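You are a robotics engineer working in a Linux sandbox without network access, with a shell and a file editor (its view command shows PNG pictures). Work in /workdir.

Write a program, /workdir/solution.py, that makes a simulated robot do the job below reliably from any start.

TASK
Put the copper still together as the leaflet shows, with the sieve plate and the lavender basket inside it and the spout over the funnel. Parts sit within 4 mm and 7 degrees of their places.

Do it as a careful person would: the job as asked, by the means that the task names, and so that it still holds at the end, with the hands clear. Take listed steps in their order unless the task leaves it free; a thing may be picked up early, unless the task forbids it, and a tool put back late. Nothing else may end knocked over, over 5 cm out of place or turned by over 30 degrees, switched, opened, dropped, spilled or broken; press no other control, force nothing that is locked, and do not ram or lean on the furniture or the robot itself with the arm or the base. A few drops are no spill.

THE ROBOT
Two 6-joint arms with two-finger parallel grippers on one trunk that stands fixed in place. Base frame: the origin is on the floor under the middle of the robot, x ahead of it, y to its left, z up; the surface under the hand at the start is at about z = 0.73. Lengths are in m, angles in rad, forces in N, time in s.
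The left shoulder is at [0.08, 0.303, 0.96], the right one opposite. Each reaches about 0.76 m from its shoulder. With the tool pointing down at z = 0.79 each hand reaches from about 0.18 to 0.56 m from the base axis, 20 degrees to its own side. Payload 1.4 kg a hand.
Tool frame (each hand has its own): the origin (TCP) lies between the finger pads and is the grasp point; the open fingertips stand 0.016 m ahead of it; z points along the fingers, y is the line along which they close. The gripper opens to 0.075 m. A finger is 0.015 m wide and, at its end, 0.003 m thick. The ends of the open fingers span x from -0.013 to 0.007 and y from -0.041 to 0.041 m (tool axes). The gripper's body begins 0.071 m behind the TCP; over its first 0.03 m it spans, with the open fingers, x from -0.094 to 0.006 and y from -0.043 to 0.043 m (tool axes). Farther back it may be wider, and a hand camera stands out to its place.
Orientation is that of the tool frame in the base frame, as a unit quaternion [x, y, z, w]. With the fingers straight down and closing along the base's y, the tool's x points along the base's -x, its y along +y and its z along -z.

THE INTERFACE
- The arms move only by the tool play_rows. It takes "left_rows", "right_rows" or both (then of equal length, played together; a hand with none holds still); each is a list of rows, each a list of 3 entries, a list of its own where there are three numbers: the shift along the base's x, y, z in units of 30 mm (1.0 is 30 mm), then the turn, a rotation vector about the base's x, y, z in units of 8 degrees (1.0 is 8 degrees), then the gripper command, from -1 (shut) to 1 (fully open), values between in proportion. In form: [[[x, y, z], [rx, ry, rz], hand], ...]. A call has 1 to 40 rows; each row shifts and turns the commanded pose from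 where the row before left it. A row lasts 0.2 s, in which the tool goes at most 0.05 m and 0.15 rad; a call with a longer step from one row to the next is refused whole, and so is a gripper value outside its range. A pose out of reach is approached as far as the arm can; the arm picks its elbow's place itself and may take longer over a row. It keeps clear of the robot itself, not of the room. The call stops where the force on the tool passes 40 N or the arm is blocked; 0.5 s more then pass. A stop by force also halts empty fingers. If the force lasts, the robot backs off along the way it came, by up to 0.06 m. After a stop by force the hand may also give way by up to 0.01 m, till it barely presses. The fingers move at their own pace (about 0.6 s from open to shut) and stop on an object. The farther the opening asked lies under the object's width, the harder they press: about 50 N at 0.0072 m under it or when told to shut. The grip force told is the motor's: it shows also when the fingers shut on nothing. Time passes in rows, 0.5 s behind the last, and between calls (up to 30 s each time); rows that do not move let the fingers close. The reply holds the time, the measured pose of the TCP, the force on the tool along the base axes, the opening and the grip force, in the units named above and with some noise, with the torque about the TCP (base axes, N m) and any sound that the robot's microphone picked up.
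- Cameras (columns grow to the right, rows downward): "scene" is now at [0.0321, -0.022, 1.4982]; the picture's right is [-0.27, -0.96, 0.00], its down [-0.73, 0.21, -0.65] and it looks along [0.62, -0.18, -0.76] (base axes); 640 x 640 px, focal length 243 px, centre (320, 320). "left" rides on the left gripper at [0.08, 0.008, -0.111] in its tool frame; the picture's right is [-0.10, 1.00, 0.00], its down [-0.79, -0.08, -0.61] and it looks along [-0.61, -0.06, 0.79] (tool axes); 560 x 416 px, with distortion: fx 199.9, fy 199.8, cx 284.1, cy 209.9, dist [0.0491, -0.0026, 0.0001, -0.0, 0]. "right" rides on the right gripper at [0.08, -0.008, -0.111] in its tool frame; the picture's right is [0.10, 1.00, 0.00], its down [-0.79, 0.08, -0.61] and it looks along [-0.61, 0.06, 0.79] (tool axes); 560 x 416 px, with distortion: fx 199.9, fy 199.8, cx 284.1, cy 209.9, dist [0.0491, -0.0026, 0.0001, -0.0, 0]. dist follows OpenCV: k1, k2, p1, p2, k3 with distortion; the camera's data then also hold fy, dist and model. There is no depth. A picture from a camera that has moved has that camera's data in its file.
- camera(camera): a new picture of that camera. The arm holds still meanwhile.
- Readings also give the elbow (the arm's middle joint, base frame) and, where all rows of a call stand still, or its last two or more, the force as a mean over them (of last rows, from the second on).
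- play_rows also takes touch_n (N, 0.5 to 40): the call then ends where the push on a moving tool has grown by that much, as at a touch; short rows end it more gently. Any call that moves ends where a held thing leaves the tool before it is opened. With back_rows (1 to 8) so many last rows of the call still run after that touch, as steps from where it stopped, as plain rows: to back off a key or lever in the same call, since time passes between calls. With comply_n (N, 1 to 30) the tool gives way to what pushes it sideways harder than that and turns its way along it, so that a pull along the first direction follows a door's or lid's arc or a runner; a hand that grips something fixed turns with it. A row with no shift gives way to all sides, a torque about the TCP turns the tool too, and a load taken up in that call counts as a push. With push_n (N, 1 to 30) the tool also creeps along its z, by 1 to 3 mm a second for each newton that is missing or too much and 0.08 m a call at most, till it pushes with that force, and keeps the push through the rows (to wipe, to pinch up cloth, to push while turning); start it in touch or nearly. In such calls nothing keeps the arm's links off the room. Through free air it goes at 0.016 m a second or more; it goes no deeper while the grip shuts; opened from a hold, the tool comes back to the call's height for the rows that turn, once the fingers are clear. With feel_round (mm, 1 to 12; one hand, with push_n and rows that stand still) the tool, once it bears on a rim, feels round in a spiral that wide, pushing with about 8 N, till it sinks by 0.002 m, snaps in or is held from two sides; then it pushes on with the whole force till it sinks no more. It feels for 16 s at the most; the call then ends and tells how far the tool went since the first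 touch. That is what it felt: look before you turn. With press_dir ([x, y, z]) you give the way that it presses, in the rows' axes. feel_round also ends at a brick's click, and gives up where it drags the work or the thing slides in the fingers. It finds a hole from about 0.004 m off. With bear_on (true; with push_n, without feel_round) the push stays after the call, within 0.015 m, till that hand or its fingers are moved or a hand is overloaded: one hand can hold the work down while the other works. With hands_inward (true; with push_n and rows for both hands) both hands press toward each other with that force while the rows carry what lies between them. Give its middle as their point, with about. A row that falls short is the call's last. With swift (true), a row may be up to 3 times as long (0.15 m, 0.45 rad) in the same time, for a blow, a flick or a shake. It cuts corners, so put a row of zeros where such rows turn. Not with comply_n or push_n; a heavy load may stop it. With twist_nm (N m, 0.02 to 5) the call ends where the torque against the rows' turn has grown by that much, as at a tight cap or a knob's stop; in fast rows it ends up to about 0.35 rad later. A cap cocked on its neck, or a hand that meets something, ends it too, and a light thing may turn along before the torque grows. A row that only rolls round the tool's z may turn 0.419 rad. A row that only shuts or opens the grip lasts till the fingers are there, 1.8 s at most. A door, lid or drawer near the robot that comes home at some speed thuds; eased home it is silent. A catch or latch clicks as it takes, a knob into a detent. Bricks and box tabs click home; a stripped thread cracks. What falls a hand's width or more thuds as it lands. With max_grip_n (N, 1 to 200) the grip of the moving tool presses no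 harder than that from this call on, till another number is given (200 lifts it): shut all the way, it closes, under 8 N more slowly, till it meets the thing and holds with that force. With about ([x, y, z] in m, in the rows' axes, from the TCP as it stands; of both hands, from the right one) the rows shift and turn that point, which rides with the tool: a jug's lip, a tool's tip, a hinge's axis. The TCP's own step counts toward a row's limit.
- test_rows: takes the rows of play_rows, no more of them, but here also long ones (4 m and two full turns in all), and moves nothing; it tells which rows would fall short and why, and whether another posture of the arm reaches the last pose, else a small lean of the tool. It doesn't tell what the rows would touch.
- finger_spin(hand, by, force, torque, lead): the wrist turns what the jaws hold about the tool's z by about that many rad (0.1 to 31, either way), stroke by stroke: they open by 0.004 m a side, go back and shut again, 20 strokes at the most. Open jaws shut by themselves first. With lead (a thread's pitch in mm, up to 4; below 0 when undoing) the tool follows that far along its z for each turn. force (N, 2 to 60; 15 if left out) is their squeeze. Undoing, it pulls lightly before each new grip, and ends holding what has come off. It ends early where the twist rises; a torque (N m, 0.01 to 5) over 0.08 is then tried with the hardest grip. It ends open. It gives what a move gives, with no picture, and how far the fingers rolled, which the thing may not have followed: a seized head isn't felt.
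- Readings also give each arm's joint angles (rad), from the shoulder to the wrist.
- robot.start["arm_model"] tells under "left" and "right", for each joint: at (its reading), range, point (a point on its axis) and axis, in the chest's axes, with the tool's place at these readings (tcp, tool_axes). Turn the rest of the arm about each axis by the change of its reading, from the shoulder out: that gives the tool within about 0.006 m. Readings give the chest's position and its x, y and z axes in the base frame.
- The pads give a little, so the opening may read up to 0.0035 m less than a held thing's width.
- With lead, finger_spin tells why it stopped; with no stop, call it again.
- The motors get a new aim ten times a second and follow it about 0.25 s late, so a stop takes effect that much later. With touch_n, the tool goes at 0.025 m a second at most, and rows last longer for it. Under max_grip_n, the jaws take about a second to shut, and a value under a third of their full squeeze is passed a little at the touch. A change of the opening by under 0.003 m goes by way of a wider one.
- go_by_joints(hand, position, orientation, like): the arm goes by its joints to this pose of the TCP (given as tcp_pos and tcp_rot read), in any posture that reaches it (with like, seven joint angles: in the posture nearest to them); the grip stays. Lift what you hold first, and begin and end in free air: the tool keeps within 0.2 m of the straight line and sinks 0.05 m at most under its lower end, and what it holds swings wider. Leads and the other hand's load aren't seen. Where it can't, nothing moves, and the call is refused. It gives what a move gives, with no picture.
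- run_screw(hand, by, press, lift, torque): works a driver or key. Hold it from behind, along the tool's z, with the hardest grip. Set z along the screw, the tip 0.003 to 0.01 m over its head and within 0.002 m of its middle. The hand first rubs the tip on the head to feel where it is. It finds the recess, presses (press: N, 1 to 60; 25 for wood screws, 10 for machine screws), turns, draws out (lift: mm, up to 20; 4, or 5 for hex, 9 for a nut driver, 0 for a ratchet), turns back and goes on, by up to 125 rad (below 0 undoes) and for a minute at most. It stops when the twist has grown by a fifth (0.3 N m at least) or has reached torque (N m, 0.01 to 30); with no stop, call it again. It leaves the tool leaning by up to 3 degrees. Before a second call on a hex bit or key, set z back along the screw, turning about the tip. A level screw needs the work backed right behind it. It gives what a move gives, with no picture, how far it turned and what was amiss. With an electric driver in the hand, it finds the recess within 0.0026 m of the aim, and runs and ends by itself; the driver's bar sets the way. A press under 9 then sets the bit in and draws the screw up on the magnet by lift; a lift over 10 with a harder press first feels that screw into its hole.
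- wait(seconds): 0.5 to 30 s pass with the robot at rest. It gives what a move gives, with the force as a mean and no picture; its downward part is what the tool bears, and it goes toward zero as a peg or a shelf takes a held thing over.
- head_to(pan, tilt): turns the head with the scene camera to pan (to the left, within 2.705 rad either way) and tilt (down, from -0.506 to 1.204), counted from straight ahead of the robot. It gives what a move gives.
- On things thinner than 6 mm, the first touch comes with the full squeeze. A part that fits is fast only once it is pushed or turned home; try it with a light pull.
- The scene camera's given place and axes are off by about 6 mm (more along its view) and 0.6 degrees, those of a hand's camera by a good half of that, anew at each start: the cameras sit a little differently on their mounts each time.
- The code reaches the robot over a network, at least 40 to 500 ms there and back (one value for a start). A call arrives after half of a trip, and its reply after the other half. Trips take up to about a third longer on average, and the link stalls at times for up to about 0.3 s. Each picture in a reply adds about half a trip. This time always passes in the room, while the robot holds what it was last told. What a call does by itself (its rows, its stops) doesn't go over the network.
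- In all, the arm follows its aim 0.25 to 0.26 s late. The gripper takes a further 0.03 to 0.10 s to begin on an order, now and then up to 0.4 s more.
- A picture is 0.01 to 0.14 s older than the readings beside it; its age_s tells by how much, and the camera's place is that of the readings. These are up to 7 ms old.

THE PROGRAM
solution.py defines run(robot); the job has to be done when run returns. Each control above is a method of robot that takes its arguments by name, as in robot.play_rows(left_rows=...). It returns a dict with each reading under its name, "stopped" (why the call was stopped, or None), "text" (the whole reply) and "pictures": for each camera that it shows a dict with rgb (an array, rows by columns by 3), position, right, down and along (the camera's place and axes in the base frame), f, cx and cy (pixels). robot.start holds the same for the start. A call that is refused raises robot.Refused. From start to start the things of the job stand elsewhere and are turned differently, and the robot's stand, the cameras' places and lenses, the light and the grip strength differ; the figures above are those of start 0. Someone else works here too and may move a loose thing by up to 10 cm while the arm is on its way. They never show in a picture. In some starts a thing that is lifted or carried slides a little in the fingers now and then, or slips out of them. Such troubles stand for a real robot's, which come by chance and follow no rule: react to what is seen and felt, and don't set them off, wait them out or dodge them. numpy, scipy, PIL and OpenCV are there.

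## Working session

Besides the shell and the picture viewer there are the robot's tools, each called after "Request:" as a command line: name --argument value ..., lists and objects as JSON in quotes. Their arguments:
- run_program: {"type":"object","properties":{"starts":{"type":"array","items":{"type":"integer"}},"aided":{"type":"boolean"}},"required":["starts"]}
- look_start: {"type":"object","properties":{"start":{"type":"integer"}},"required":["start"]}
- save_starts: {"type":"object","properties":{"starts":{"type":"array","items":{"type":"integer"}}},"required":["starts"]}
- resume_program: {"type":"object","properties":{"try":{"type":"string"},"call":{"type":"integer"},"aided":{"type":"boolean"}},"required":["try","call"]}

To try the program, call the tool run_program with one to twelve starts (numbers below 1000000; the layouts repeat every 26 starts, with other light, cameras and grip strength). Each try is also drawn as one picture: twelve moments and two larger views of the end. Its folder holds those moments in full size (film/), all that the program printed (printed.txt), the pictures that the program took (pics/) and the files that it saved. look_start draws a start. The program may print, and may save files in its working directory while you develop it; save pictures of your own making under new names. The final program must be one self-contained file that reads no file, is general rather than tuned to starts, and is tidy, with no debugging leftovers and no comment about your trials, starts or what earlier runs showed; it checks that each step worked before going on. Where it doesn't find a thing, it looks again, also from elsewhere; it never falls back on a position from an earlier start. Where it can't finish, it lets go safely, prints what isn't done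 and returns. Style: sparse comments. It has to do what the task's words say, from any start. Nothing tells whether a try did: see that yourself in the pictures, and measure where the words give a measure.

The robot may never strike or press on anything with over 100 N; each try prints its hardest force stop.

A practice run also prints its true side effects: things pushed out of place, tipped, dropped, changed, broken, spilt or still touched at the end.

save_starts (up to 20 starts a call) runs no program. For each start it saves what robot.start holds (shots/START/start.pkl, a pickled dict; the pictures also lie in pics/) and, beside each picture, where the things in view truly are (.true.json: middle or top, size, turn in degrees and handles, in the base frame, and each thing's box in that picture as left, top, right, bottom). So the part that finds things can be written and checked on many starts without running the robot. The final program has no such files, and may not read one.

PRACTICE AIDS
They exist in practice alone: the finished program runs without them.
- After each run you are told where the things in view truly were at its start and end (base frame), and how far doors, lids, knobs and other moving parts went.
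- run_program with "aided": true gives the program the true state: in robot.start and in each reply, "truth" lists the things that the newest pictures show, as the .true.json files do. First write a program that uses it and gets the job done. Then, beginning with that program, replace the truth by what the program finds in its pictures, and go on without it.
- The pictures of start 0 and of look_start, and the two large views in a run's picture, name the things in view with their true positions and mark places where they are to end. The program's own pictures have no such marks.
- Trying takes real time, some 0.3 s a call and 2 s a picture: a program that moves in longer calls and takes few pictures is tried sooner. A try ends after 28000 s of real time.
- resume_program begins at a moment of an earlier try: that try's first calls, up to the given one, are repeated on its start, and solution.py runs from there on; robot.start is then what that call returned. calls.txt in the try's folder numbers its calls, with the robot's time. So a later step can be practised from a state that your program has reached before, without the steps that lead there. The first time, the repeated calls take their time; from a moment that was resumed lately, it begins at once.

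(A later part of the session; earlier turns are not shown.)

```bash
cd /workdir; cat src/d_view.py src/e_belief.py
```

```text
# ---------------------------------------------------------------- pictures

GLARE = 0.4  # pixels by which the bright side of an edge spreads over the dark one

# Mean, spread and correlations of each material's log colour (R/G, G/B, G) relative to the table's.
MATERIALS = {
    COPPER: (0.54, 0.57, -0.73, 0.14, 0.18, 0.40, 0.85, -0.72, -0.59),
    BRASS: (0.21, 0.56, -0.34, 0.08, 0.22, 0.44, 0.83, -0.68, -0.49),
    BLUE: (-0.28, -0.33, -0.13, 0.08, 0.08, 0.22, 0.76, -0.34, 0),
    PURPLE: (0.19, -0.44, -0.67, 0.05, 0.08, 0.25, 0, 0, 0),
    BLACK: (0.01, -0.04, -1.3, 0.055, 0.07, 0.40, 0.69, 0, 0),
    WHITE: (0.02, 0, 0.24, 0.035, 0.04, 0.30, 0.6, 0, -0.3),
    STEEL: (0, -0.03, -0.08, 0.04, 0.05, 0.32, 0.75, 0, -0.2),
    PINE: (0.16, 0.19, -0.10, 0.046, 0.07, 0.22, 0.88, -0.47, -0.44),
    WALNUT: (0.13, 0.05, -0.45, 0.06, 0.06, 0.25, 0.86, -0.75, -0.65),
    GREY: (0, 0, 0, 0.038, 0.045, 0.16, 0.85, 0, 0),
    GREEN: (-0.38, 0.1, -0.5, 0.1, 0.06, 0.3, -0.3, 0.3, 0),
}
TINT_LOW, TINT_STEP, TINT_BINS = np.array([-1, -1, -3]), np.array([0.025, 0.025, 0.125]), np.array([88, 100, 36])


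def tints(rgb):
    r, g, b = np.moveaxis(np.log(rgb + np.float32(6)), -1, 0)
    return np.stack([r - g, g - b, g], -1)


def likeness_table():
    """For each material and tint: how well the material explains it, next to the one that does so best."""
    grid = (np.indices(TINT_BINS).reshape(3, -1).T + 0.5) * TINT_STEP + TINT_LOW
    density = np.full((len(MATERIALS) + 1, len(grid)), 0.02, np.float32)
    for colour, (*m, ab, al, bl) in MATERIALS.items():
        cov = np.array([[1, ab, al], [ab, 1, bl], [al, bl, 1]]) * np.outer(m[3:], m[3:])
        far = dot((grid - m[:3]) @ np.linalg.inv(cov), grid - m[:3])
        density[colour] = 0.07 * (1 + far / 5) ** -4 / np.sqrt(np.linalg.det(cov))
    density[ANY] = density.max(0)
    return density / (density + 0.1 * density[ANY]) * 1.1


LIKENESS = likeness_table()


class View:
    """One picture with its lens, and the camera pose that is believed for it."""

    def __init__(self, name, picture):
        self.name, self.rgb = name, np.ascontiguousarray(picture['rgb'][..., :3], np.uint8)
        u, _, v = np.linalg.svd(np.array([picture['right'], picture['down'], picture['along']], float).T)
        self.told = self.pose = frame(picture['position'], u @ v)
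        self.f = np.array([picture['f'], picture.get('fy', picture['f'])], float)
        self.c = np.array([picture['cx'], picture['cy']], float)
        self.k = np.array(picture.get('dist', (0, 0)), float)[:2]
        self.size = np.array(self.rgb.shape[1::-1])
        self.q, self.width, self.seen, self.fixed, self.blockers, self.white = {}, {}, {}, [], [], None

    def balance(self):
        """Takes the table's colour from the spots where it should be bare."""
        spots = np.mgrid[0.27:0.8:0.02, -0.5:0.3:0.02, TABLE:1].reshape(3, -1).T
        spots = spots[self.project(spots)[1]]
        spots = spots[~self.hidden(spots + MM * Z)]
        x, y = self.project(spots)[0].astype(int).T
        seen = tints(self.rgb[y, x] if len(spots) > 20 else self.rgb[::9, ::9].reshape(-1, 3))
        self.white = np.array([-0.04, -0.03, 4.9])
        for width in (2.5, 2, 1.5, 1, 1):
            weight = np.exp(-0.5 * norm((seen - self.white) / (0.04, 0.04, 0.25) / width, axis=1) ** 2) + 1e-12
            self.white = weight @ seen / weight.sum()

    def tint_bins(self, rgb):
        if self.white is None:
            self.balance()
        bins = ((tints(rgb) - self.white - TINT_LOW) / TINT_STEP).astype(int)
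        return np.ravel_multi_index(np.moveaxis(bins, -1, 0), TINT_BINS, 'clip').astype(np.int32)

    def project(self, points):
        """Pixels of world points, and whether they lie in the picture."""
        p = (points - self.pose[:3, 3]) @ self.pose[:3, :3]
        x = p[..., :2] / np.maximum(p[..., 2:], 1e-3)
        r2 = np.minimum(dot(x, x), 4)[..., None]
        pixels = x * (1 + r2 * (self.k[0] + r2 * self.k[1])) * self.f + self.c
        return pixels, (p[..., 2] > 0.02) & (pixels > 3).all(-1) & (pixels < self.size - 4).all(-1)

    def slope(self, points):
        """How the pixels of world points move with them, (n, 2, 3)."""
        p = (points - self.pose[:3, 3]) @ self.pose[:3, :3]
        x = p[:, :2] / p[:, 2:]
        r2 = dot(x, x)[:, None, None]
        lens = (1 + r2 * (self.k[0] + r2 * self.k[1])) * np.eye(2) \
            + 2 * (self.k[0] + 2 * r2 * self.k[1]) * x[:, :, None] * x[:, None]
        pinhole = np.concatenate([np.broadcast_to(np.eye(2), lens.shape), -x[:, :, None]], 2) / p[:, 2:, None]
        return self.f[:, None] * lens @ pinhole @ self.pose[:3, :3].T

    def may_show(self, shape, T):
        towards = apply(T, shape.centre) - self.pose[:3, 3]
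        distance = norm(towards)
        if distance < 1.2 * shape.radius:
            return True
        off_axis = np.arccos(towards @ self.pose[:3, 2] / distance)
        return off_axis < 1.05 + np.arcsin(shape.radius / distance) and shape.radius * self.f[0] > 4 * distance

    def hidden(self, points, skip=None):
        hidden = np.zeros(len(points), bool)
        for name, shape, T in self.blockers:
            if name != skip and len(points):
                back = inv(T)
                hidden |= shape.hides(apply(back, self.pose[:3, 3]), apply(back, points))
        return hidden


class Outline:
    """The edges of a shape as a view should show them, and the picture's edges found near them."""

    def __init__(self, view, shape, T, name=None, spacing=2.5, alone=False):
        eye = view.pose[:3, 3]
        self.view, self.range = view, norm(apply(T, shape.centre) - eye)
        step = max(spacing * self.range / view.f[0], shape.radius / 40)
        rows = shape.edges(apply(inv(T), eye), step)
        points = apply(T, rows[:, :3])
        keep = view.project(points)[1]
        if not alone:
            keep[keep] = ~view.hidden(points[keep] + 0.4 * MM * rows[keep, 9:12] @ T[:3, :3].T, name)
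        rows, points = rows[keep], points[keep]
        slope = view.slope(points)
        tangent = (slope @ (rows[:, 3:6] @ T[:3, :3].T)[..., None])[..., 0]
        side = (slope @ (rows[:, 6:9] @ T[:3, :3].T)[..., None])[..., 0]
        normal = unit(tangent[:, ::-1] * (1, -1))
        self.normal = normal * np.where(dot(normal, side) < 0, -1, 1)[:, None]
        self.rows, self.points, self.pixels = rows, points, view.project(points)[0]
        self.weight = np.minimum(norm(tangent, axis=1) * step / spacing, 1)
        pull = np.einsum('ni,nij->nj', self.normal, slope)
        self.jacobian = np.hstack([pull, cross(points, pull)])

    def __len__(self):
        return len(self.points)

    def search(self, reach, count=4):
        """Keeps the strongest edges across each sample within `reach` pixels, with their plausibility."""
        offsets = np.arange(-reach - 0.5, reach + 0.6, 0.5)
        at = (self.pixels[:, None] + self.normal[:, None] * offsets[:, None]).astype(np.float32)
        gx, gy = (cv2.remap(g, at, None, cv2.INTER_CUBIC) for g in gradients(self.view))
        nx, ny = self.normal.T[:, :, None, None].astype(np.float32)
        across, along = norm(gx * nx + gy * ny, axis=2), norm(gy * nx - gx * ny, axis=2)
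        before, middle, after = across[:, :-2], across[:, 1:-1], across[:, 2:]
        strength = np.maximum(middle - 1.5 * along[:, 1:-1], 0) * (middle > before) * (middle >= after)
        best = np.argsort(-strength / (1 + abs(offsets[1:-1]) / reach), axis=1)[:, :count]
        before, middle, after, strength = (np.take_along_axis(a, best, 1) for a in (before, middle, after, strength))
        self.found = offsets[1:-1][best] + 0.25 * np.clip((after - before) / (2 * middle - before - after + 1e-6), -2, 2)
        at = self.pixels[:, None] + self.normal[:, None] * self.found[..., None]
        near, far = (cv2.remap(self.view.rgb, (at + s * self.normal[:, None]).astype(np.float32), None,
                               cv2.INTER_LINEAR).astype(int) for s in (-1.5, 1.5))
        self.found += GLARE * (far - near).sum(2) / ((far + near).sum(2) + 3)
        self.trust = strength / (strength + 6)
        for rgb, colour in ((near, self.rows[:, 12:13]), (far, self.rows[:, 13:14])):
            self.trust *= 0.12 + 0.88 * LIKENESS[colour.astype(int), self.view.tint_bins(rgb)]
        return self

    def match(self, moved, blur):
        """For samples moved by so many pixels: how sure each has an edge, and how far on that edge lies."""
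        miss = self.found - moved[:, None]
        share = self.trust * np.exp(-0.5 * (miss / np.reshape(blur, (-1, 1))) ** 2)
        total = share.sum(1)
        return self.weight * total / (total + 0.15), (share * miss).sum(1) / (total + 1e-9)

    def support(self, moved=0.0, blur=0.8):
        return self.match(moved + np.zeros(len(self)), blur)[0].sum() / (self.weight.sum() + 1e-9)


@functools.lru_cache(6)
def gradients(view):
    image = view.rgb.astype(np.float32)
    image = cv2.GaussianBlur(image + 0.7 * (image - image.mean(2, keepdims=True)), (0, 0), 0.5)
    return cv2.Scharr(image, -1, 1, 0) / 32, cv2.Scharr(image, -1, 0, 1) / 32


# ---------------------------------------------------------------- estimation

def variances(*sigmas):
    return np.diag(np.concatenate([np.atleast_1d(s) for s in sigmas]) ** 2.0)


def loose(shift, turn):
    return variances([shift * MM] * 3, [turn * DEG] * 3)


def resting(shift, yaw, height=0.1, tilt=0.1):
    return variances(np.array([shift, shift, height]) * MM, np.array([tilt, tilt, yaw]) * DEG)


def both(R):
    return np.kron(np.eye(2), R[:3, :3])


ZEROS, PLAY, GIVE, STAND, LENS = slice(0, 6), slice(6, 12), slice(12, 17), slice(17, 23), slice(23, 29)
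BACKLASH, SLACK = 2.1e-3, np.array([1.8, 0.8, 1.2, 1.5, 1.2, 1.2]) * 1e-3
COMPLIANCE = np.array([0.011, 0.009, 0.052, 0.12, 0.08])
ARM_PRIOR = variances(np.array([1, 1.3, 1.5, 2.5, 2.5, 2.5]) * DEG, SLACK, [0.004, 0.005, 0.015, 0.04, 0.05],
                      [5 * MM] * 3, np.array([0.7, 1, 0.01]) * DEG, np.array([2.5, 2.5, 4]) * MM, [0.5 * DEG] * 3)
HEAD_PRIOR = variances(np.array([6, 6, 12]) * MM, [0.8 * DEG] * 3)


def model_error(shape, T, view):
    """How wrong a fit may be however many edges it has. Size tells little of distance, and ovals little of pitch."""
    centre = apply(T, shape.centre)
    sight = centre - view.pose[:3, 3]
    cov = variances([0.08 * MM + 4e-4 * norm(sight)] * 3, [0.15 * MM / shape.radius] * 3)
    cov[:3, :3] += np.outer(sight, sight) * (0.7 * MM / shape.girth) ** 2
    pitch = cross(unit(sight), T[:3, 2])
    cov[3:, 3:] += np.outer(pitch, pitch) * (2.5 * DEG * (0.021 / shape.radius) ** 2) ** 2
    return lever(centre) @ cov @ lever(centre).T


class Belief:
    """One Kalman filter over the arms' errors (joint zeros, play, sag, camera mount) and the poses of all things."""

    def __init__(self):
        self.error = {'left': np.zeros(29), 'right': np.zeros(29), 'scene': np.zeros(6)}
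        self.q = {hand: np.zeros(6) for hand in HANDS}
        self.lag = {hand: 0.0 for hand in HANDS}
        self.pose, self.holder, self.slot, self.start, self.cov = {}, {}, {}, {}, np.zeros((0, 0))
        self.last_seen = {}
        self.forget_certainty()

    def forget_certainty(self):
        """Makes room for going through the same pictures again, without drifting from the nominal robot."""
        priors = {'left': ARM_PRIOR, 'right': ARM_PRIOR, 'scene': HEAD_PRIOR}
        if self.start:
            self.correct(-sum(self.cov[:, self.slot[name]] @ (self.start[name] / np.diag(priors[name])) for name in priors))
        for name, prior in priors.items():
            self.reset(name, prior)
            self.error[name][PLAY] = 0
            self.start[name] = self.error[name].copy()

    def reset(self, name, cov):
        if name not in self.slot:
            self.slot[name] = slice(len(self.cov), len(self.cov) + len(cov))
            self.cov = np.pad(self.cov, (0, len(cov)))
        s = self.slot[name]
        self.cov[s], self.cov[:, s] = 0, 0
        self.cov[s, s] = cov

    def put(self, name, T, cov):
        self.pose[name] = T
        self.holder.pop(name, None)
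        self.reset(name, cov)

    def drop(self, name):
        self.last_seen[name] = self.world(name)
        del self.pose[name]
        self.holder.pop(name, None)

    def loosen(self, name, cov):
        self.cov[self.slot[name], self.slot[name]] += cov

    def advance(self, hand, q):
        """Takes a new joint reading. The first joint lags by its backlash; other play is forgotten with distance."""
        keep = np.exp(-norm(q - self.q[hand]) / 0.3)
        s = np.arange(PLAY.start, PLAY.stop) + self.slot[hand].start
        self.lag[hand] = np.clip(self.lag[hand] + self.q[hand][0] - q[0], -BACKLASH, BACKLASH)
        self.q[hand] = q
        self.error[hand][PLAY] *= keep
        self.cov[s] *= keep
        self.cov[:, s] *= keep
        self.cov[s, s] += (1 - keep ** 2) * SLACK ** 2

    def bend(self, hand, q):
        e = self.error[hand]
        return e[ZEROS] + e[PLAY] + sag(hand, q) @ (COMPLIANCE + e[GIVE]) + self.lag[hand] * np.eye(6)[0]

    def joints(self, hand):
        return self.q[hand] + self.bend(hand, self.q[hand])

    def reading_for(self, hand, joints):
        return joints - self.bend(hand, joints - self.bend(hand, joints))

    def stand(self, hand):
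        """Where the arm is really mounted, as a motion of its nominal place."""
        return nudged(frame(root(hand)), self.error[hand][STAND]) @ frame(-root(hand))

    def tool(self, hand):
        return self.stand(hand) @ forward(hand, self.joints(hand))

    def lens(self, name):
        e = self.error[name][-6:]
        return frame(e[:3], rot(e[3:]))

    def world(self, name):
        return self.tool(self.holder[name]) @ self.pose[name] if name in self.holder else self.pose[name]

    def camera(self, view):
        return (self.tool(view.name) @ MOUNT[view.name] if view.name in HANDS else view.told) @ self.lens(view.name)

    def tool_jacobian(self, hand):
        points, axes, _ = chain(hand, self.joints(hand))
        stand = self.stand(hand)
        points, axes = apply(stand, points), axes @ stand[:3, :3].T
        S = np.vstack([cross(points, axes).T, axes.T])
        A = np.zeros((6, len(self.cov)))
        A[:, self.slot[hand]] = np.hstack([S, S, S @ sag(hand, self.q[hand]), lever(points[0]), np.zeros((6, 6))])
        return A

    def camera_jacobian(self, view):
        A = self.tool_jacobian(view.name) if view.name in HANDS else np.zeros((6, len(self.cov)))
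        stop = self.slot[view.name].stop
        A[:, stop - 6:stop] = lever(view.pose[:3, 3]) @ both(view.pose)
        return A

    def jacobian(self, name):
        """How the state twists a thing, or a hand, about the world's origin."""
        if name in HANDS:
            return self.tool_jacobian(name)
        hand = self.holder.get(name)
        A = self.tool_jacobian(hand) if hand else np.zeros((6, len(self.cov)))
        A[:, self.slot[name]] = lever(self.world(name)[:3, 3]) @ (both(self.tool(hand)) if hand else np.eye(6))
        return A

    def hand_over(self, name, hand):
        """From now on the thing rides with this hand, or rests in the world if there is none."""
        T, A = self.world(name), self.jacobian(name)
        A = lever(-T[:3, 3]) @ (A - self.tool_jacobian(hand) if hand else A)
        self.holder.pop(name, None)
        if hand:
            self.holder[name] = hand
            T, A = inv(self.tool(hand)) @ T, both(self.tool(hand)).T @ A
        F = np.eye(len(self.cov))
        F[self.slot[name]] = A
        self.pose[name], self.cov = T, F @ self.cov @ F.T

    def correct(self, step):
        for name, s in self.slot.items():
            if name in self.error:
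                self.error[name] += step[s]
            elif name in self.pose:
                self.pose[name] = nudged(self.pose[name], step[s])

    def measure(self, A, miss, noise):
        gain = np.linalg.solve(A @ self.cov @ A.T + noise, A @ self.cov).T
        self.cov = self.cov - gain @ A @ self.cov
        self.cov = (self.cov + self.cov.T) / 2
        self.correct(gain @ miss)

    def expect(self, name, T, noise, parent=None):
        """A thing should be at this pose, which is as uncertain as its parent's."""
        now, A = self.world(name), self.jacobian(name) - (self.jacobian(parent) if parent else 0)
        self.measure(lever(-now[:3, 3]) @ A, difference(T, now), noise)

    def centre_in_grip(self, name, point):
        """This point of a held thing lies midway between the pads."""
        T, A = self.pose[name], np.zeros((1, len(self.cov)))
        A[0, self.slot[name]] = np.r_[Y, cross(T[:3, :3] @ point, Y)]
        self.loosen(name, np.outer(A[0, self.slot[name]], A[0, self.slot[name]]) * (2 * MM) ** 2)
        self.measure(A, -apply(T, point)[1:2], variances(0.25 * MM))

    def observe(self, view, layout):
        """Fits all things to the edges of a picture. `layout` lists name, shape and pose of what may be in it."""
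        identity, total, seen = np.eye(len(self.cov)), np.zeros(len(self.cov)), {}
        for lap in range(4):
            view.pose, view.blockers = self.camera(view), layout(view)
            camera, groups = self.camera_jacobian(view), []
            for name, shape, T in view.blockers:
                owner = name.split(':')[0]
                if name.endswith(':') or not view.may_show(shape, T):
                    continue
                outline = Outline(view, shape, T, name)
                if len(outline) >= 8:
                    A = self.jacobian(owner) - camera
                    doubt = np.sqrt(dot(outline.jacobian @ (A @ self.cov @ A.T), outline.jacobian))
                    doubt = np.minimum(doubt, (20, 2, 1, 1)[lap])
                    outline.search(min(int(3 + 2.5 * doubt.max()), 36))
                    groups.append((name, outline, A, doubt, model_error(shape, T, view)))
            if not groups:
                return {}
            step = np.zeros(len(self.cov))
            if lap == 0 and np.median(np.concatenate([g[3] for g in groups])) > 2.5:
                step, ease = self.best_guess(groups, camera), (0.3, 0.2, 0.15, 0.1)
            else:
                ease = (1, 0.7, 0.5, 0.35, 0.2, 0.1, 0, 0, 0)
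            for share in ease:
                H, b = np.zeros_like(identity), np.zeros(len(identity))
                for name, outline, A, doubt, floor in groups:
                    J, blur = outline.jacobian, np.hypot(0.6, share * doubt)
                    moved = J @ (A @ step)
                    sure, miss = outline.match(moved, blur)
                    weighted = J.T * sure / blur ** 2
                    damp = np.linalg.inv(np.eye(6) + weighted @ J @ floor)
                    H += A.T @ (damp @ weighted @ J) @ A
                    b += A.T @ (damp @ weighted @ (miss + moved + J @ (A @ total)))
                posterior = np.linalg.solve(identity + self.cov @ H, self.cov)
                step = posterior @ b - total
            self.correct(step)
            total += step
            moves = {g[0]: g[1].jacobian @ (g[2] @ step) for g in groups}
            seen = {g[0]: (g[1].support(moves[g[0]]), g[1].weight.sum()) for g in groups}
            if max(np.percentile(abs(m), 80) for m in moves.values()) < 1.2 and ease[-1] == 0:
                break
        self.cov = (posterior + posterior.T) / 2
        view.pose, view.blockers = self.camera(view), layout(view)
        return seen

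    def best_guess(self, groups, camera):
        """Searches the camera poses that the belief allows for the one whose edges fit best."""
        spread_ = camera @ self.cov @ camera.T
        gain = self.cov @ camera.T @ np.linalg.inv(spread_)
        every = max(sum(len(g[1]) for g in groups) // 400, 1)
        J = np.vstack([g[1].jacobian @ (g[2] @ gain) for g in groups])[::every]
        found = np.vstack([g[1].found for g in groups])[::every]
        trust = np.vstack([g[1].trust * g[1].weight[:, None] for g in groups])[::every]
        rng, factor = np.random.default_rng(0), np.linalg.cholesky(spread_)
        offsets = np.arange(-60, 61)
        guesses = rng.normal(size=(3000, 6))
        for blur, jitter in ((4, 0.35), (3, 0.2), (2, 0.1), (1.5, 0.05), (1.2, 0)):
            table = (trust[..., None] * np.exp(-0.5 * ((found[..., None] - offsets) / blur) ** 2)).max(1)
            moved = np.clip(np.rint(guesses @ (J @ factor).T).astype(int) + 60, 0, 120)
            score = table[np.arange(len(J)), moved].sum(1) - 0.5 * dot(guesses, guesses)
            best = guesses[np.argsort(-score)[:30]]
            guesses = np.repeat(best, 40, 0) + jitter * rng.normal(size=(1200, 6))
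        return gain @ factor @ best[0]
```

```bash
cd /workdir; cat src/f_rig.py src/g_find.py
```

```text
# ---------------------------------------------------------------- the robot

def from_quaternion(q):
    return rot(2 * np.arctan2(norm(q[:3]), q[3]) * unit(np.array(q[:3], float)))


class Rig:
    """The robot's controls. All moves are relative to the last reading, which also updates the belief."""

    def __init__(self, robot, belief):
        self.robot, self.belief, self.reading = robot, belief, {}
        self.opening, self.offsets = {hand: OPEN for hand in HANDS}, {hand: [] for hand in HANDS}
        self.take(robot.start)

    def take(self, reply):
        self.reading.update(reply)
        for hand in HANDS:
            offset = np.median(self.offsets[hand] or [np.zeros(6)], axis=0)
            self.belief.advance(hand, inverse(hand, nudged(self.read_pose(hand), offset))[0])
        return reply.get('stopped')

    def read_pose(self, hand):
        return frame(self.reading[hand + '_tcp_pos'], from_quaternion(self.reading[hand + '_tcp_rot']))

    def width(self, hand):
        return self.reading[hand + '_grip_width']

    def push(self, hand):
        return self.reading.get(hand + '_mean force', self.reading[hand + '_contact_force'])[2]

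    def pose(self, hand):
        return forward(hand, self.belief.q[hand])

    def play(self, hand, poses, still=2, **options):
        """Leads the hand through poses, one a row. Returns why it was stopped, if it was."""
        poses = [self.pose(hand), *poses]
        steps = [difference(b, a) for a, b in zip(poses, poses[1:])] + [np.zeros(6)] * still
        grip = float(np.clip(2 * self.opening[hand] / OPEN - 1, -1, 1))
        rows = [[(s[:3] / 0.03).tolist(), (s[3:] / (8 * DEG)).tolist(), grip] for s in steps]
        for first in range(0, len(rows), 40):
            stopped = self.take(self.robot.play_rows(**{hand + '_rows': rows[first:first + 40]}, **options))
            if stopped:
                return stopped
        return None

    def follow(self, hand, route, pace=0.035, **options):
        """Moves along straight lines in joint space through these readings, easing in and out."""
        route = np.array([self.belief.q[hand], *route])
        leg, t = spread(abs(np.diff(route, axis=0)).max(1) + 1e-9, 0.004)
        poses = forward(hand, np.vstack([route[:1], route[leg] + np.diff(route, axis=0)[leg] * t[:, None], route[-1:]]))
        turn = norm(np.diff(poses[:, :3, :3], axis=0), axis=(1, 2)) / np.sqrt(2)
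        run = np.r_[0, np.cumsum(np.maximum(norm(np.diff(poses[:, :3, 3], axis=0), axis=1) / pace, turn / (3.3 * pace)))]
        speeds = np.minimum(np.arange(int(run[-1]) + 4) + 1, 3)
        marks = np.cumsum(np.minimum(speeds, speeds[::-1]))
        return self.play(hand, poses[np.searchsorted(run, marks / marks[-1] * run[-1]).clip(0, len(run) - 1)], **options)

    def set_opening(self, hand, width, **options):
        self.opening[hand] = width
        return self.play(hand, [], **options)

    def photo(self, camera):
        """A hand camera's place is the finer reading of its tool, and shows the offset of the other one."""
        view = View(camera, self.robot.camera(camera=camera)['pictures'][camera])
        if camera in HANDS:
            tool = view.told @ inv(MOUNT[camera])
            self.offsets[camera].append(difference(tool, self.read_pose(camera)))
            self.belief.advance(camera, inverse(camera, tool)[0])
        view.q, view.width = dict(self.belief.q), {hand: self.width(hand) for hand in HANDS}
        return view


# ---------------------------------------------------------------- finding things

SUPPORTS = ('table', 'base', 'boiler board', 'cooler board')
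TELLTALES = ({WALNUT}, {COPPER}, {PURPLE, BLUE, BRASS}, {BLACK, PINE, WHITE})


def grid(centre, half, step, levels):
    xs, ys = (c + np.arange(-round(h / step), round(h / step) + 1) * step for c, h in zip(centre, half))
    return np.stack(np.meshgrid(xs, ys, levels, indexing='ij'), -1)


class Clues:
    """What a view offers to a search: edges by direction, colours, and the pixels that nothing explains yet."""

    def __init__(self, view):
        self.view, self.bins = view, view.tint_bins(cv2.blur(view.rgb, (2, 2)) if view.name in HANDS else view.rgb)
        gx, gy = gradients(view)
        xx, xy, yy = dot(gx, gx), dot(gx, gy), dot(gy, gy)
        across = [np.sqrt(np.maximum(c * c * xx + 2 * c * s * xy + s * s * yy, 0)).astype(np.float32)
                  for c, s in turns(2, np.arange(8) * np.pi / 8)[:, :2, 0]]
        strength = (np.maximum(across[d] - 1.5 * across[d - 4], 0) for d in range(8))
        self.edges = np.array([cv2.dilate((255 * e / (e + 10)).astype(np.uint8), np.ones((3, 3))) for e in strength])
        self.busy = np.clip(np.sqrt(xx + yy) / 15 - 0.3, 0, 1)
        self.green = cv2.blur(LIKENESS[GREEN][self.bins], (5, 5)) > 0.7
        self.free = None

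    def explain(self, layout):
        view = self.view
        view.blockers, free = layout, 1 - cv2.dilate(self.green.astype(np.uint8), np.ones((5, 5)))
        for name, shape, T in layout:
            if name in SUPPORTS:
                for p in Outline(view, shape, T, name, 2).pixels:
                    cv2.circle(free, p.round().astype(int), 2, 0, -1)
            if view.may_show(shape, T):
                for hull in shape.hulls[name in SUPPORTS:]:
                    corners = cv2.convexHull(view.project(apply(T, hull))[0].round().astype(np.int32))
                    cv2.fillConvexPoly(free, corners, 0)
                    cv2.polylines(free, [corners], True, 0, 2)
        self.free = free

    def interest(self, shape, points):
        """How much unexplained detail in the shape's colours lies where these points show, and whether they show."""
        colours = next(list(c & shape.colours) for c in TELLTALES if c & shape.colours)
        detail = 1 if WALNUT in colours else self.busy + 0.15 * (1 - LIKENESS[[GREY, PINE]].max(0)[self.bins])
        image = (LIKENESS[colours].max(0) ** 3)[self.bins] * self.free * detail
        blur = min(shape.radius / 4, 0.01) * self.view.f[0] / (self.view.pose[2, 3] - TABLE + 0.05)
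        image, room = (cv2.GaussianBlur(a.astype(np.float32), (0, 0), blur) for a in (image, self.free))
        pixels, inside = self.view.project(points)
        x, y = np.moveaxis(pixels.astype(int) * inside[..., None], -1, 0)
        return np.sqrt(image[y, x] / (room[y, x] + 0.05)), inside * room[y, x]

    def scan(self, shape, T, shifts):
        """The evidence for the shape at each small shift from a pose."""
        outline = Outline(self.view, shape, T, spacing=3, alone=True)
        centre, (width, height) = apply(T, shape.centre), self.view.size
        moves = np.rint(self.view.project(centre + shifts)[0] - self.view.project(centre)[0]).astype(int) @ (1, width)
        on, near, far = ((np.rint(outline.pixels + s * outline.normal).astype(int) @ (1, width) + moves[:, None])
                         .clip(0, width * height - 1) for s in (0, -2, 2))
        direction = np.rint(np.arctan2(*outline.normal.T[::-1]) * 8 / np.pi).astype(int) % 8
        fits = self.edges.reshape(8, -1)[direction, on] / np.float32(255)
        for at, colour in ((near, outline.rows[:, 12]), (far, outline.rows[:, 13])):
            fits *= 0.15 + 0.85 * LIKENESS[colour.astype(int), self.bins.ravel()[at]]
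        return ((fits - 0.2) * self.free.ravel()[on]) @ outline.weight


def fit(shape, T, prior, views):
    """Refines a pose on the edges of several views. Returns it with its support and the number of edges behind that."""
    total, firm = np.zeros(6), np.linalg.inv(prior)
    for reach, blurs in ((6, (3, 2, 1.5)), (3, (1.5, 1, 0.8)), (2, (0.8, 0.7))):
        outlines = [o.search(reach) for o in (Outline(view, shape, T) for view in views) if len(o)]
        slopes, step = [o.jacobian @ lever(apply(T, shape.centre)) for o in outlines], np.zeros(6)
        for blur in blurs:
            H, b = firm.copy(), -firm @ (total + step)
            for outline, J in zip(outlines, slopes):
                sure, miss = outline.match(J @ step, blur)
                H, b = H + 0.5 * (J.T * sure) @ J / blur ** 2, b + 0.5 * (J.T * sure) @ miss / blur ** 2
            step += np.linalg.solve(H, b)
        T, total = nudged(T @ frame(shape.centre), step) @ frame(-shape.centre), total + step
    weight = sum(o.weight.sum() for o in outlines)
    return T, sum(o.match(J @ step, 0.8)[0].sum() for o, J in zip(outlines, slopes)) / (weight + 10), weight


def seeds(shape, clues, places, count, tried=()):
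    """The most promising of these places (x, y, level, 3) for the middle of a shape."""
    values, shares = zip(*(c.interest(shape, places) for c in clues))
    score = (np.sum(np.multiply(values, shares), 0) / (np.sum(shares, 0) + 0.7)).max(2)
    score = cv2.GaussianBlur(score, (0, 0), 70 * shape.radius, borderType=cv2.BORDER_CONSTANT)
    found = []
    while len(found) < count and score.max() > 0:
        best = places[np.unravel_index(score.argmax(), score.shape)][0, :2]
        score[norm(places[:, :, 0, :2] - best, axis=-1) < 0.015 + min(shape.radius / 3, 0.02)] = 0
        if all(norm(best - spot) > 0.008 for spot in tried):
            found.append(best)
    return found


def ground_map(clues, places, worth, unexplained=True):
    """The mean worth of the colours that the views show at these places."""
    total, weight = 0, 0.05
    for clue in clues:
        pixels, inside = clue.view.project(places)
        x, y = np.moveaxis(pixels.astype(int) * inside[..., None], -1, 0)
        share = inside * (clue.free[y, x] | (clue.green[y, x] & (not unexplained))) * 0.3 / norm(places - clue.view.pose[:3, 3], axis=-1)
        total, weight = total + share * worth[clue.bins[y, x]], weight + share
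    return total / weight


def best_patch(values, places, half):
    """Middle and rotation of the rectangle that covers the most value on a grid."""
    step, options = norm(places[1, 0] - places[0, 0]), []
    cells = grid((0, 0), [norm(half)] * 2, step, [0])[:, :, 0]
    for R in spins(45, np.pi):
        kernel = (abs(cells @ R)[..., :2] < half).all(-1)
        score = cv2.filter2D(values, -1, kernel / kernel.sum(), borderType=cv2.BORDER_CONSTANT)
        options.append((score.max(), places.reshape(-1, 3)[score.argmax(), :2], R))
    return max(options, key=lambda o: o[0])[1:]


def best_views(clues, point, count):
    def merit(clue):
        pixel, inside = clue.view.project(point)
        x, y = np.clip(pixel.astype(int), 8, clue.view.size - 8)
        return inside * (0.02 + clue.free[y - 8:y + 8, x - 8:x + 8].mean()) / norm(point - clue.view.pose[:3, 3])
    return [c for c in sorted(clues, key=merit, reverse=True)[:count] if merit(c) > 0]


def candidates(shape, clues, spots, rotations, floors, prior, keep, looks=5):
    """Fitted poses near these spots, as (support, edges, pose), best first."""
    reach, step = (0.012 + shape.radius / 5, 0.002) if shape.radius < 0.1 else (0.024, 0.004)
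    rough, corners = [], np.vstack(shape.hulls)
    for spot in spots:
        shifts = grid((0, 0), (reach, reach), step, floors(spot)).reshape(-1, 3)
        views = best_views(clues, np.r_[spot, TABLE + shape.centre[2]], 3 if shape.radius < 0.1 else 4)
        for R in rotations if views else ():
            T = frame(np.r_[spot - (R @ shape.centre)[:2], TABLE - (corners @ R[2]).min()], R)
            score = sum(c.scan(shape, T, shifts) for c in views)
            rough.append((score.max(), shifted(T, shifts[score.argmax()])))
    rough.sort(key=lambda r: -r[0])
    tried, fitted = [], []
    for score, T in rough:
        if len(tried) < keep and not any(norm(difference(T, U) * (1, 1, 1, 0.02, 0.02, 0.02)) < 0.007 for U in tried):
            tried.append(T)
            T, support, weight = fit(shape, T, prior, [c.view for c in best_views(clues, apply(T, shape.centre), looks)])
            fitted.append((support, weight, T))
    return sorted(fitted, key=lambda f: -f[0])
```

```bash
cd /workdir; cat src/h_world.py
```

```text
# ---------------------------------------------------------------- the world as believed

BOARDS = ('boiler board', 'cooler board')
SURE = 0.42  # share of a thing's edges that a picture must confirm


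FLOORS = {'boiler board': (0.012, 0.008), 'cooler board': (0.016, 0.004), 'base': (0.016,)}
SLOTS = {'pillar': (-0.07, -0.105, 0.004), 'swan': (0, 0.112, 0.007)}  # their holders on the cooler board
RECESSES = [(-0.052, 0.092, 0.03), (0.052, 0.092, 0.02), (0.052, -0.005, 0.02)]
HIDDEN_BY = {'burner': 'stove', 'sieve': 'column', 'basket': 'helmet'}
WOBBLY = ('funnel', 'thermometer')
REVERSIBLE = ('stove', 'pillar')
TOWER = ('stove', 'boiler', 'column', 'helmet')


@functools.cache
def attitudes(name, upright):
    """The rotations in which a part is looked for: standing, or else leaning and lying."""
    if upright:
        return spins(24) if name == 'swan' else spins(6, np.pi / 2) if name == 'pillar' else spins(1)
    if name == 'swan':
        return [R @ turns(0, side * np.pi / 2) for side in (1, -1) for R in spins(24)]
    return [R @ turns(1, tilt * DEG) for tilt in [20, 40] + rest_tilts(name)[:-1 if name in REVERSIBLE else None]
            for R in spins(max(int(20 * np.sin(tilt * DEG)), 1))]


def straightened(shape, T):
    return frame(apply(T, shape.centre), turns(2, yaw_of(T))) @ frame(-shape.centre)


def spun(name, target, like):
    """The target pose, turned as the part's symmetry allows to come nearest to another pose."""
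    ways, spin = PARTS[name].ways, yaw_of(inv(target) @ like)
    return target @ flat(0, 0, 0, spin - (wrap(spin, 2 * np.pi / ways) if ways else 0))


def bearers(name):
    return [PARTS[name].parent] + ['coil'] * (name == 'swan')


def drawn(name):
    """A part's place on the base by the drawing."""
    return drawn(PARTS[name].parent) + PARTS[name].seat if name in PARTS else np.zeros(3)


class World:
    def __init__(self):
        self.belief, self.cloth, self.seated, self.misses, self.log = Belief(), np.zeros((0, 3)), set(), [], {}

    def arm(self, hand):
        return Arm(hand, self.belief.stand(hand))

    def layout(self, view):
        """Name, shape and pose of all that a view may show. A name that ends in a colon only hides things."""
        belief = self.belief
        return [(name, SHAPES[name], belief.world(name)) for name in belief.pose] + self.robot_layout(view)

    def robot_layout(self, view):
        layout = [('platform:', PLATFORM, np.eye(4))]
        for hand in HANDS:
            T, own = self.belief.tool(hand), view.name == hand
            layout += [(f'{hand}:{side}' if own else ':', shape, T @ frame(Y * side * view.width[hand] / 2))
                       for side, shape in FINGERS.items()] + [(':', PALM, T)]
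            if not own:
                arm = Tube(limbs(hand, self.belief.joints(hand)) / MM, LIMB_RADIUS / MM, ANY)
                layout += [(':', CAMERAS[hand], T), (':', Shape(arm, step=0.06), np.eye(4))]
        return layout

    def observe(self, view):
        view.seen = self.belief.observe(view, self.layout)
        view.fixed = [entry for entry in view.blockers if ':' in entry[0] or entry[0] in self.belief.holder]

    def find_lean(self, name, view):
        """A top-heavy part may have tipped to any side in its seat."""
        belief, shape = self.belief, SHAPES[name]
        view.pose, view.blockers = belief.camera(view), [entry for entry in self.layout(view) if entry[0] != name]
        T = belief.pose[name]
        A = lever(T[:3, 3] - apply(T, shape.centre))
        starts = [T] + [nudged(T, np.r_[0, 0, 0, 7 * DEG * R[0]]) for R in spins(8)]
        fits = [fit(shape, U, A @ resting(1, 1, 0.5, 2) @ A.T, [view]) for U in starts]
        belief.pose[name] = max(fits, key=lambda f: f[1] - 0.2 * norm(difference(f[0], T)))[0]

    def review(self, views):
        """Goes through the pictures again, now that more is known of what they show."""
        belief, now = self.belief, dict(self.belief.q)
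        belief.forget_certainty()
        for name, T in belief.pose.items():
            belief.reset(name, self.doubt(name, T))
        for view in views:
            for hand in HANDS:
                belief.advance(hand, view.q[hand])
            self.observe(view)
        for hand in HANDS:
            belief.advance(hand, now[hand])

    @staticmethod
    def doubt(name, T):
        if name not in PARTS:
            return resting(15, 3)
        return resting(3, 10, 2) if tilt_of(T) < 1e-3 else loose(3, 8)

    def explain(self, clues, without=()):
        things = [(n, SHAPES[n], T) for n, T in self.belief.pose.items() if n not in (*without, *self.belief.holder)]
        for clue in clues:
            clue.explain(things + clue.view.fixed)

    def places(self, step, heights):
        return grid(self.belief.pose['table'][:2, 3] - (0.07, 0), (0.28, 0.53), step, TABLE + np.array(heights))

    def find_fixture(self, name, clues):
        shape = SHAPES[name]
        self.explain(clues, [name])
        if name == 'table':
            spots, rotations = grid((0.55, -0.15), (0.2, 0.3), 0.05, [0]).reshape(-1, 3)[:, :2], spins(1)
        elif name == 'leaflet':
            spots = grid(self.belief.pose['table'][:2, 3] + (0.2, -0.1), (0.1, 0.3), 0.05, [0]).reshape(-1, 3)[:, :2]
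            rotations = turns(2, np.arange(-120, -59, 6) * DEG)
        else:
            spots, rotations = seeds(shape, clues, self.places(0.005, [0.014]), 5), spins(60)
        return candidates(shape, clues, spots, rotations, lambda spot: [0], resting(10, 4), 5)

    def place_fixture(self, name, clues):
        found = self.find_fixture(name, clues)
        if found and found[0][0] > (SURE if name != 'table' else 0.2):
            self.belief.put(name, flat(*found[0][2][:2, 3], TABLE, yaw_of(found[0][2])), resting(15, 3))

    def follow_base(self):
        """The base was found in a new place: what is seated on it has gone along."""
        belief = self.belief
        if 'base' in belief.last_seen:
            move = belief.pose['base'] @ inv(belief.last_seen.pop('base'))
            for name in self.seated & self.resting_parts().keys():
                belief.put(name, move @ belief.pose[name], loose(3, 1))

    def find_boards(self, clues):
        self.explain(clues, BOARDS)
        places = self.places(0.005, [0.014])[:, :, 0]
        wood = ground_map(clues, places, LIKENESS[PINE] - LIKENESS[GREY])
        left = places[..., 1] > self.belief.pose['table'][1, 3]
        for name, side in zip(BOARDS, (left, ~left)):
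            spot, R = best_patch(wood * side, places, (0.1, 0.145))
            rotations = [R @ turns(2, (half + a) * DEG) for half in (0, 180) for a in (-3, 0, 3)]
            found = candidates(SHAPES[name], clues, [spot], rotations, lambda spot: [0], resting(10, 4), 4, 8)
            if found and found[0][0] > SURE:
                ways = [flat(*found[0][2][:2, 3], TABLE, yaw_of(found[0][2]) + half) for half in (0, np.pi)]
                self.belief.put(name, max(ways, key=lambda T: self.holders_filled(T, clues)), resting(15, 3))

    @staticmethod
    def holders_filled(board, clues):
        """The evidence for parts in the holders of a board at this pose, which tells its ends apart."""
        spots = {name: board @ frame(slot) for name, slot in SLOTS.items()}
        return sum(fit(SHAPES[name], T, resting(4, 3, 2), [c.view for c in best_views(clues, T[:3, 3] + 0.04 * Z, 5)])[1]
                   for name, T in spots.items())

    def homes(self, name):
        """The holder and the seat in which a part may be."""
        pose = self.belief.pose
        slot = [apply(pose['cooler board'], np.array(SLOTS[name]))] if name in SLOTS and 'cooler board' in pose else []
        return slot + ([self.goal(name)[:3, 3]] if self.ready_for(name) else [])

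    def floors(self, name, spot):
        """The heights above the table at which a part may stand near a spot."""
        heights, inside = [home[2] - TABLE for home in self.homes(name) if norm(home[:2] - spot) < 0.03], False
        for board in FLOORS.keys() & self.belief.pose.keys():
            beyond = (abs(apply(inv(self.belief.pose[board]), np.r_[spot, 0])) - SHAPES[board].cloud.max(0))[:2].max()
            heights += FLOORS[board] * int(beyond < 0.025)
            inside |= beyond < -0.025
        return sorted(set(heights + [0] * (not inside)))

    def collides(self, name, T):
        if self.ready_for(name) and norm(self.goal(name)[:3, 3] - T[:3, 3]) < 0.02:
            return False
        points, pose = apply(T, SHAPES[name].cloud[::7]), self.belief.pose
        if any(SHAPES[n].pieces[0].distance(apply(inv(pose[n]) @ T, SHAPES[name].centre)) < 2 * MM for n in FLOORS if n in pose):
            return True
        return any(norm(apply(U, SHAPES[n].centre) - points.mean(0)) < 0.1
                   and (SHAPES[n].distance(apply(inv(U), points)) < -2 * MM).mean() > 0.05
                   for n, U in self.resting_parts().items() if n != name)

    def polish(self, name, T, clues):
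        """Fits a part once more, finds the bucket's spout, and sets it straight if it seems to stand."""
        shape = SHAPES[name]
        clues = best_views(clues, apply(T, shape.centre), 6)
        if name == 'bucket':
            options = [T @ frame(R=R) for R in spins(60)]
            T = max(options, key=lambda U: sum(c.scan(shape, U, np.zeros((1, 3)))[0] for c in clues))
        views = [c.view for c in clues]
        T, support, _ = fit(shape, T, loose(3, 10), views)
        if tilt_of(T) < 20 * DEG:
            U, standing, _ = fit(shape, straightened(shape, T), resting(3, 10, 3), views)
            if standing > support - 0.04 or tilt_of(T) < 4 * DEG:
                return straightened(shape, U), standing
        return T, support

    def find_parts(self, names, clues, least=0.0):
        """Accepts the clearest finds first, so that their pixels no longer mislead the search for the rest."""
        belief, tried, pool = self.belief, {(name, upright): [] for name in names for upright in (True, False)}, []
        for upright, count, bar in ((True, 2, 0.56), (True, 2, 0.56), (True, 3, 0.53), (False, 2, 0.5), (True, 6, 0.47),
                                    (False, 3, 0.44), (False, 3, 0.38)):
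            missing = [name for name in names if name not in belief.pose and bar > least]
            if missing:
                self.explain(clues)
            for name in missing:
                shape, before = TUB if name == 'bucket' else SHAPES[name], tried[name, upright]
                spots = [] if before else [home[:2] for home in self.homes(name)]
                if not (spots and upright and name in SLOTS):
                    heights = shape.centre[2] + np.array([0, 0.014] if upright else [-0.01, 0.004])
                    spots += seeds(shape, clues, self.places(0.005, heights), count, before)
                before += spots
                found = candidates(shape, clues, spots, attitudes(name, upright), functools.partial(self.floors, name),
                                   loose(3, 6 if upright else 12), count + 1)
                pool += [(support, self.distrust(name, T), name, T) for support, _, T in found if support > 0.3]
            for support, distrust, name, T in sorted(pool, key=lambda entry: entry[1] - entry[0]):
                if support - distrust > bar - 0.08 and name in missing and name not in belief.pose and not self.collides(name, T):
                    T, better = self.polish(name, T, clues)
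                    if max(support, better) - distrust > bar:
                        belief.put(name, T, self.doubt(name, T))
                        self.log[name] = (support, better, bar)

    def distrust(self, name, T):
        """Grows each time that a closer look did not show the part at this place."""
        return 0.05 * sum(n == name and norm(apply(T - U, SHAPES[n].centre)) < 0.015 for n, U in self.misses)

    def find_cloth(self, clues):
        """Models green cloth as a mound over its footprint."""
        self.explain(clues)
        places = self.places(0.003, [0.01])[:, :, 0]
        green = ground_map(clues, places, LIKENESS[GREEN] ** 2, False) > 0.5
        depth = cv2.distanceTransform(cv2.morphologyEx(green.astype(np.uint8), cv2.MORPH_OPEN, np.ones((5, 5))), cv2.DIST_L2, 3)
        self.cloth = (places + Z * np.minimum(0.003 * 1.6 * depth, 0.11)[..., None])[depth > 0]

    def terrain(self, without=(), floor=TABLE):
        """The obstacles. What was lost from sight may still be about where it was."""
        belief = self.belief
        points = [apply(T, SHAPES[name].cloud) for name, T in (dict(self.misses) | belief.pose).items()
                  if name not in (*without, 'table', *belief.holder)]
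        y = belief.pose['table'][1, 3] if 'table' in belief.pose else -0.03
        slabs = [(rectangle(-0.03, 0, 0.11, 0.09), 2), (rectangle(0.35, y - 0.62, 0.55, 0.05), 2), (rectangle(0.45, y + 0.7, 0.45, 0.05), 0.95)]
        return Terrain(np.vstack(points + [self.cloth]), [(np.array(outline), top) for outline, top in slabs], floor)

    def free_spots(self, name, terrain, count=14):
        """Level spots with room for a part, well spread, away from the base and the table's edge."""
        belief, reach = self.belief, SHAPES[name].radius
        spots = grid(belief.pose['table'][:2, 3], (0.31, 0.49), 0.01, [0]).reshape(-1, 3)
        ring = np.vstack([spins(16)[:, 0] * r for r in np.linspace(0, 0.8 * reach + 0.006, 6)])
        heights = terrain.layers[0, terrain.cells(spots[:, None] + ring)]
        spots[:, 2] = heights[:, 0]
        good = (np.ptp(heights, axis=1) < MM) & (spots[:, 2] < TABLE + 0.02)
        good &= SHAPES['base'].distance(apply(inv(belief.pose['base']), spots)) > reach + 0.02
        for x, y, r in RECESSES * ('boiler board' in belief.pose):
            for side in (1, -1):
                good &= norm(spots - apply(belief.pose['boiler board'], side * np.array([x, y, 0])), axis=1) > r + reach
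        spots = spots[good & (np.min([norm(spots - root(hand), axis=1) for hand in HANDS], 0) < 0.58)]
        merit = terrain.room(spots + 0.035 * Z + (TABLE + 0.016 - spots[:, 2:]) * Z) - 0.05 * norm(spots[:, :2] - (0.38, -0.05), axis=1)
        chosen = []
        while len(chosen) < count and len(spots):
            chosen.append(spots[merit.argmax()])
            far = norm(spots - chosen[-1], axis=1) > 0.06
            spots, merit = spots[far], merit[far]
        return chosen

    def swivels(self, terrain):
        """Poses of the swan neck with its inlet on the holder's post and its outlet in the hole or on level ground."""
        slot, inlet = self.belief.pose['cooler board'] @ frame(SLOTS['swan']), frame((-0.06, 0, 0.065))
        poses, cloud = [slot], SHAPES['swan'].cloud
        for R in spins(12)[1:]:
            pivot = slot @ inlet @ frame(R=R)
            ground = terrain.layers[0, terrain.cells(apply(pivot, 0.12 * X + 0.016 * spins(8)[:, 0]))]
            T = pivot @ frame(R=turns(1, (slot[2, 3] - ground.max()) / 0.12)) @ inv(inlet)
            clear = terrain.room(apply(T, cloud[(cloud[:, 0] > -0.04) & (cloud[:, 2] > 9 * MM)])).min() > 6 * MM
            on_table = norm(apply(T, 0.06 * X) - self.belief.pose['table'][:3, 3], np.inf) < 0.5 and apply(T, 0.06 * X)[0] > self.belief.pose['table'][0, 3] - 0.32
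            poses += [T] * int(np.ptp(ground) < MM and ground.max() < TABLE + 0.02 and clear and on_table)
        return poses

    def stopovers(self, name, T, terrain, shunned=None):
        """Batches of ways to put a part down for a while, as its poses at release and at rest, the plainest first."""
        def away(point):
            return shunned is None or norm((point - shunned)[:2]) > 0.14

        def way(release, rest, R, spot):
            pose = standing(name, R @ release, spot)
            return pose, pose if rest is release else standing(name, R @ rest, spot)

        if name == 'swan' and 'cooler board' in self.belief.pose:
            yield [(pose, pose) for pose in self.swivels(terrain) if away(pose[:3, 3])]
        spots = [spot for spot in self.free_spots(name, terrain) if away(spot)]
        for group in relay_attitudes(name, T):
            for some in [spots[:5], spots[5:]] if sum(yaws for _, _, yaws in group) > 8 else [spots]:
                yield [way(release, rest, R, spot) for release, rest, yaws in group for spot in some for R in spins(yaws)]

    def plan(self, name, wanted, shunned=None, whim=0, without=()):
        """The next carry of a part: with room to spare if that goes well enough, else tight or by a makeshift grip."""
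        T, terrain, plans = self.belief.pose[name], self.terrain([name, *without]), []
        goal, arms = self.goal(name) if wanted else None, [self.arm(hand) for hand in HANDS]
        for makeshift, spare in itertools.product((False, True)[:2 - len(without)], (ROOMY, TIGHT)):
            stopovers = self.stopovers(name, T, terrain, shunned)
            plan = plan_transfer(grasps_of(name, makeshift), T, goal, arms, terrain, stopovers, spare, whim)
            plans += [plan._replace(cost=plan.cost + 4 * (spare == TIGHT))] if plan else []
            if any(plan.cost < (30 if spare == ROOMY and not makeshift else 45) for plan in plans):
                break
            T = T @ flat(0, 0, 0, 0 if PARTS[name].ways else np.pi / AROUND)
        return min(plans, key=lambda plan: plan.cost, default=None)

    def crowder(self, name):
        """The nearest loose part without which this one could be taken."""
        parts = self.resting_parts()
        distances = {n: norm((T - parts[name])[:2, 3]) for n, T in parts.items() if n != name and n not in self.seated}
        return next((n for n in sorted(distances, key=distances.get)[:3] if self.plan(name, True, without=[n])), None)

    def resting_parts(self):
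        return {name: T for name, T in self.belief.pose.items() if name in PARTS and name not in self.belief.holder}

    def ready_for(self, name):
        return 'base' in self.belief.pose and all(self.in_place(n) for n in bearers(name) if n != 'base')

    def seat(self, name):
        """Where a part belongs on the parts under it."""
        pose, part = self.belief.pose, PARTS[name]
        yaw, parent = yaw_of(pose['base']), pose[part.parent]
        if name == 'swan':
            inlet, outlet = apply(parent, 0.056 * Z), apply(pose['coil'], 0.078 * Z)
            return flat(*(inlet + outlet)[:2] / 2, parent[2, 3] + part.seat[2], np.arctan2(*(outlet - inlet)[1::-1]))
        if name == 'bucket':
            yaw += wrap(yaw_of(parent) - yaw, np.pi / 2) / 2
        return flat(*apply(parent, part.seat), yaw)

    def astray(self, name, T):
        return (T[:3, 3] - apply(self.belief.pose['base'], drawn(name))) * (1, 1, 0)

    def goal(self, name):
        """A part's seat, whose play is used to get back towards the drawing."""
        seat = self.seat(name)
        astray = self.astray(name, seat) * (name in (*TOWER, 'sieve', 'basket', 'funnel'))
        return shifted(seat, -unit(astray) * min(0.7 * norm(astray), 0.9 * MM))

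    def misfit(self, name):
        """The twist from a part's seat to where it is, about its middle."""
        T, centre = self.belief.world(name), frame(SHAPES[name].centre)
        return difference(T @ centre, spun(name, self.seat(name), T) @ centre)

    def fault(self, name):
        """How far a part is from its seat and from the drawing, as a share of what is allowed."""
        off, astray = self.misfit(name), self.astray(name, self.belief.world(name))
        return max(norm(off[:3]) / (3.5 * MM), norm(off[3:]) / DEG / (4.5 if name in WOBBLY else 6),
                   norm(astray) / MM / (3.2 if name in TOWER else 4.5))

    def in_place(self, name):
        return name in self.seated and name in self.resting_parts() and self.ready_for(name) and self.fault(name) < 1.6

    def inside(self, name):
        """Whether a part seems to be down in its seat, rather than beside it or on its rim."""
        off = self.misfit(name)
        return norm(off[:2]) < 5 * MM and abs(off[2]) < 2.8 * MM and norm(off[3:]) < (12 if name in WOBBLY else 5) * DEG

    def settle(self, name, limit=1.0):
        """A part that is seen to stand about straight stands exactly so, in its seat or on a known floor."""
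        T = self.belief.pose[name]
        self.seated.discard(name)
        if self.ready_for(name) and self.inside(name):
            noise = resting(0.7, 99, 0.4, 5) if name in WOBBLY else resting(2, 99, 0.4, 0.7)
            self.belief.expect(name, spun(name, self.seat(name), T), noise, PARTS[name].parent)
            if self.fault(name) < limit:
                self.seated.add(name)
        elif tilt_of(T) < 2.5 * DEG:
            holders = [home[2] for home in self.homes(name) if norm(home - T[:3, 3]) < 0.008]
            z = min(holders or TABLE + np.array(self.floors(name, T[:2, 3])), key=lambda z: abs(z - T[2, 3]))
            if holders or abs(z - T[2, 3]) < 2.5 * MM:
                self.belief.expect(name, flat(*T[:2, 3], z, yaw_of(T)), resting(99, 99, 0.3, 0.3))

    def covered(self, name):
        """Whether a seated part bears or hides a later one, which then vouches for it."""
        return name in self.seated and any(self.in_place(n) for n in PARTS if name in bearers(n) or HIDDEN_BY.get(name) == n)

    def blocker(self, name):
        """The highest of the later parts that stand over this part or over its seat."""
        parts, order = self.resting_parts(), list(PARTS)
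        own = [apply(T, SHAPES[name].cloud[::5]) for T in (self.belief.world(name), self.goal(name))]
        zone = Terrain(np.vstack(own) * (1, 1, -1), floor=-9)
        clouds = {n: apply(T, SHAPES[n].cloud[::5]) for n, T in parts.items() if order.index(n) > order.index(name)}
        over = [n for n, cloud in clouds.items() if (cloud[:, 2] > -zone.layers[1, zone.cells(cloud)]).any()]
        return max(over, key=lambda n: clouds[n][:, 2].max(), default=None)
```

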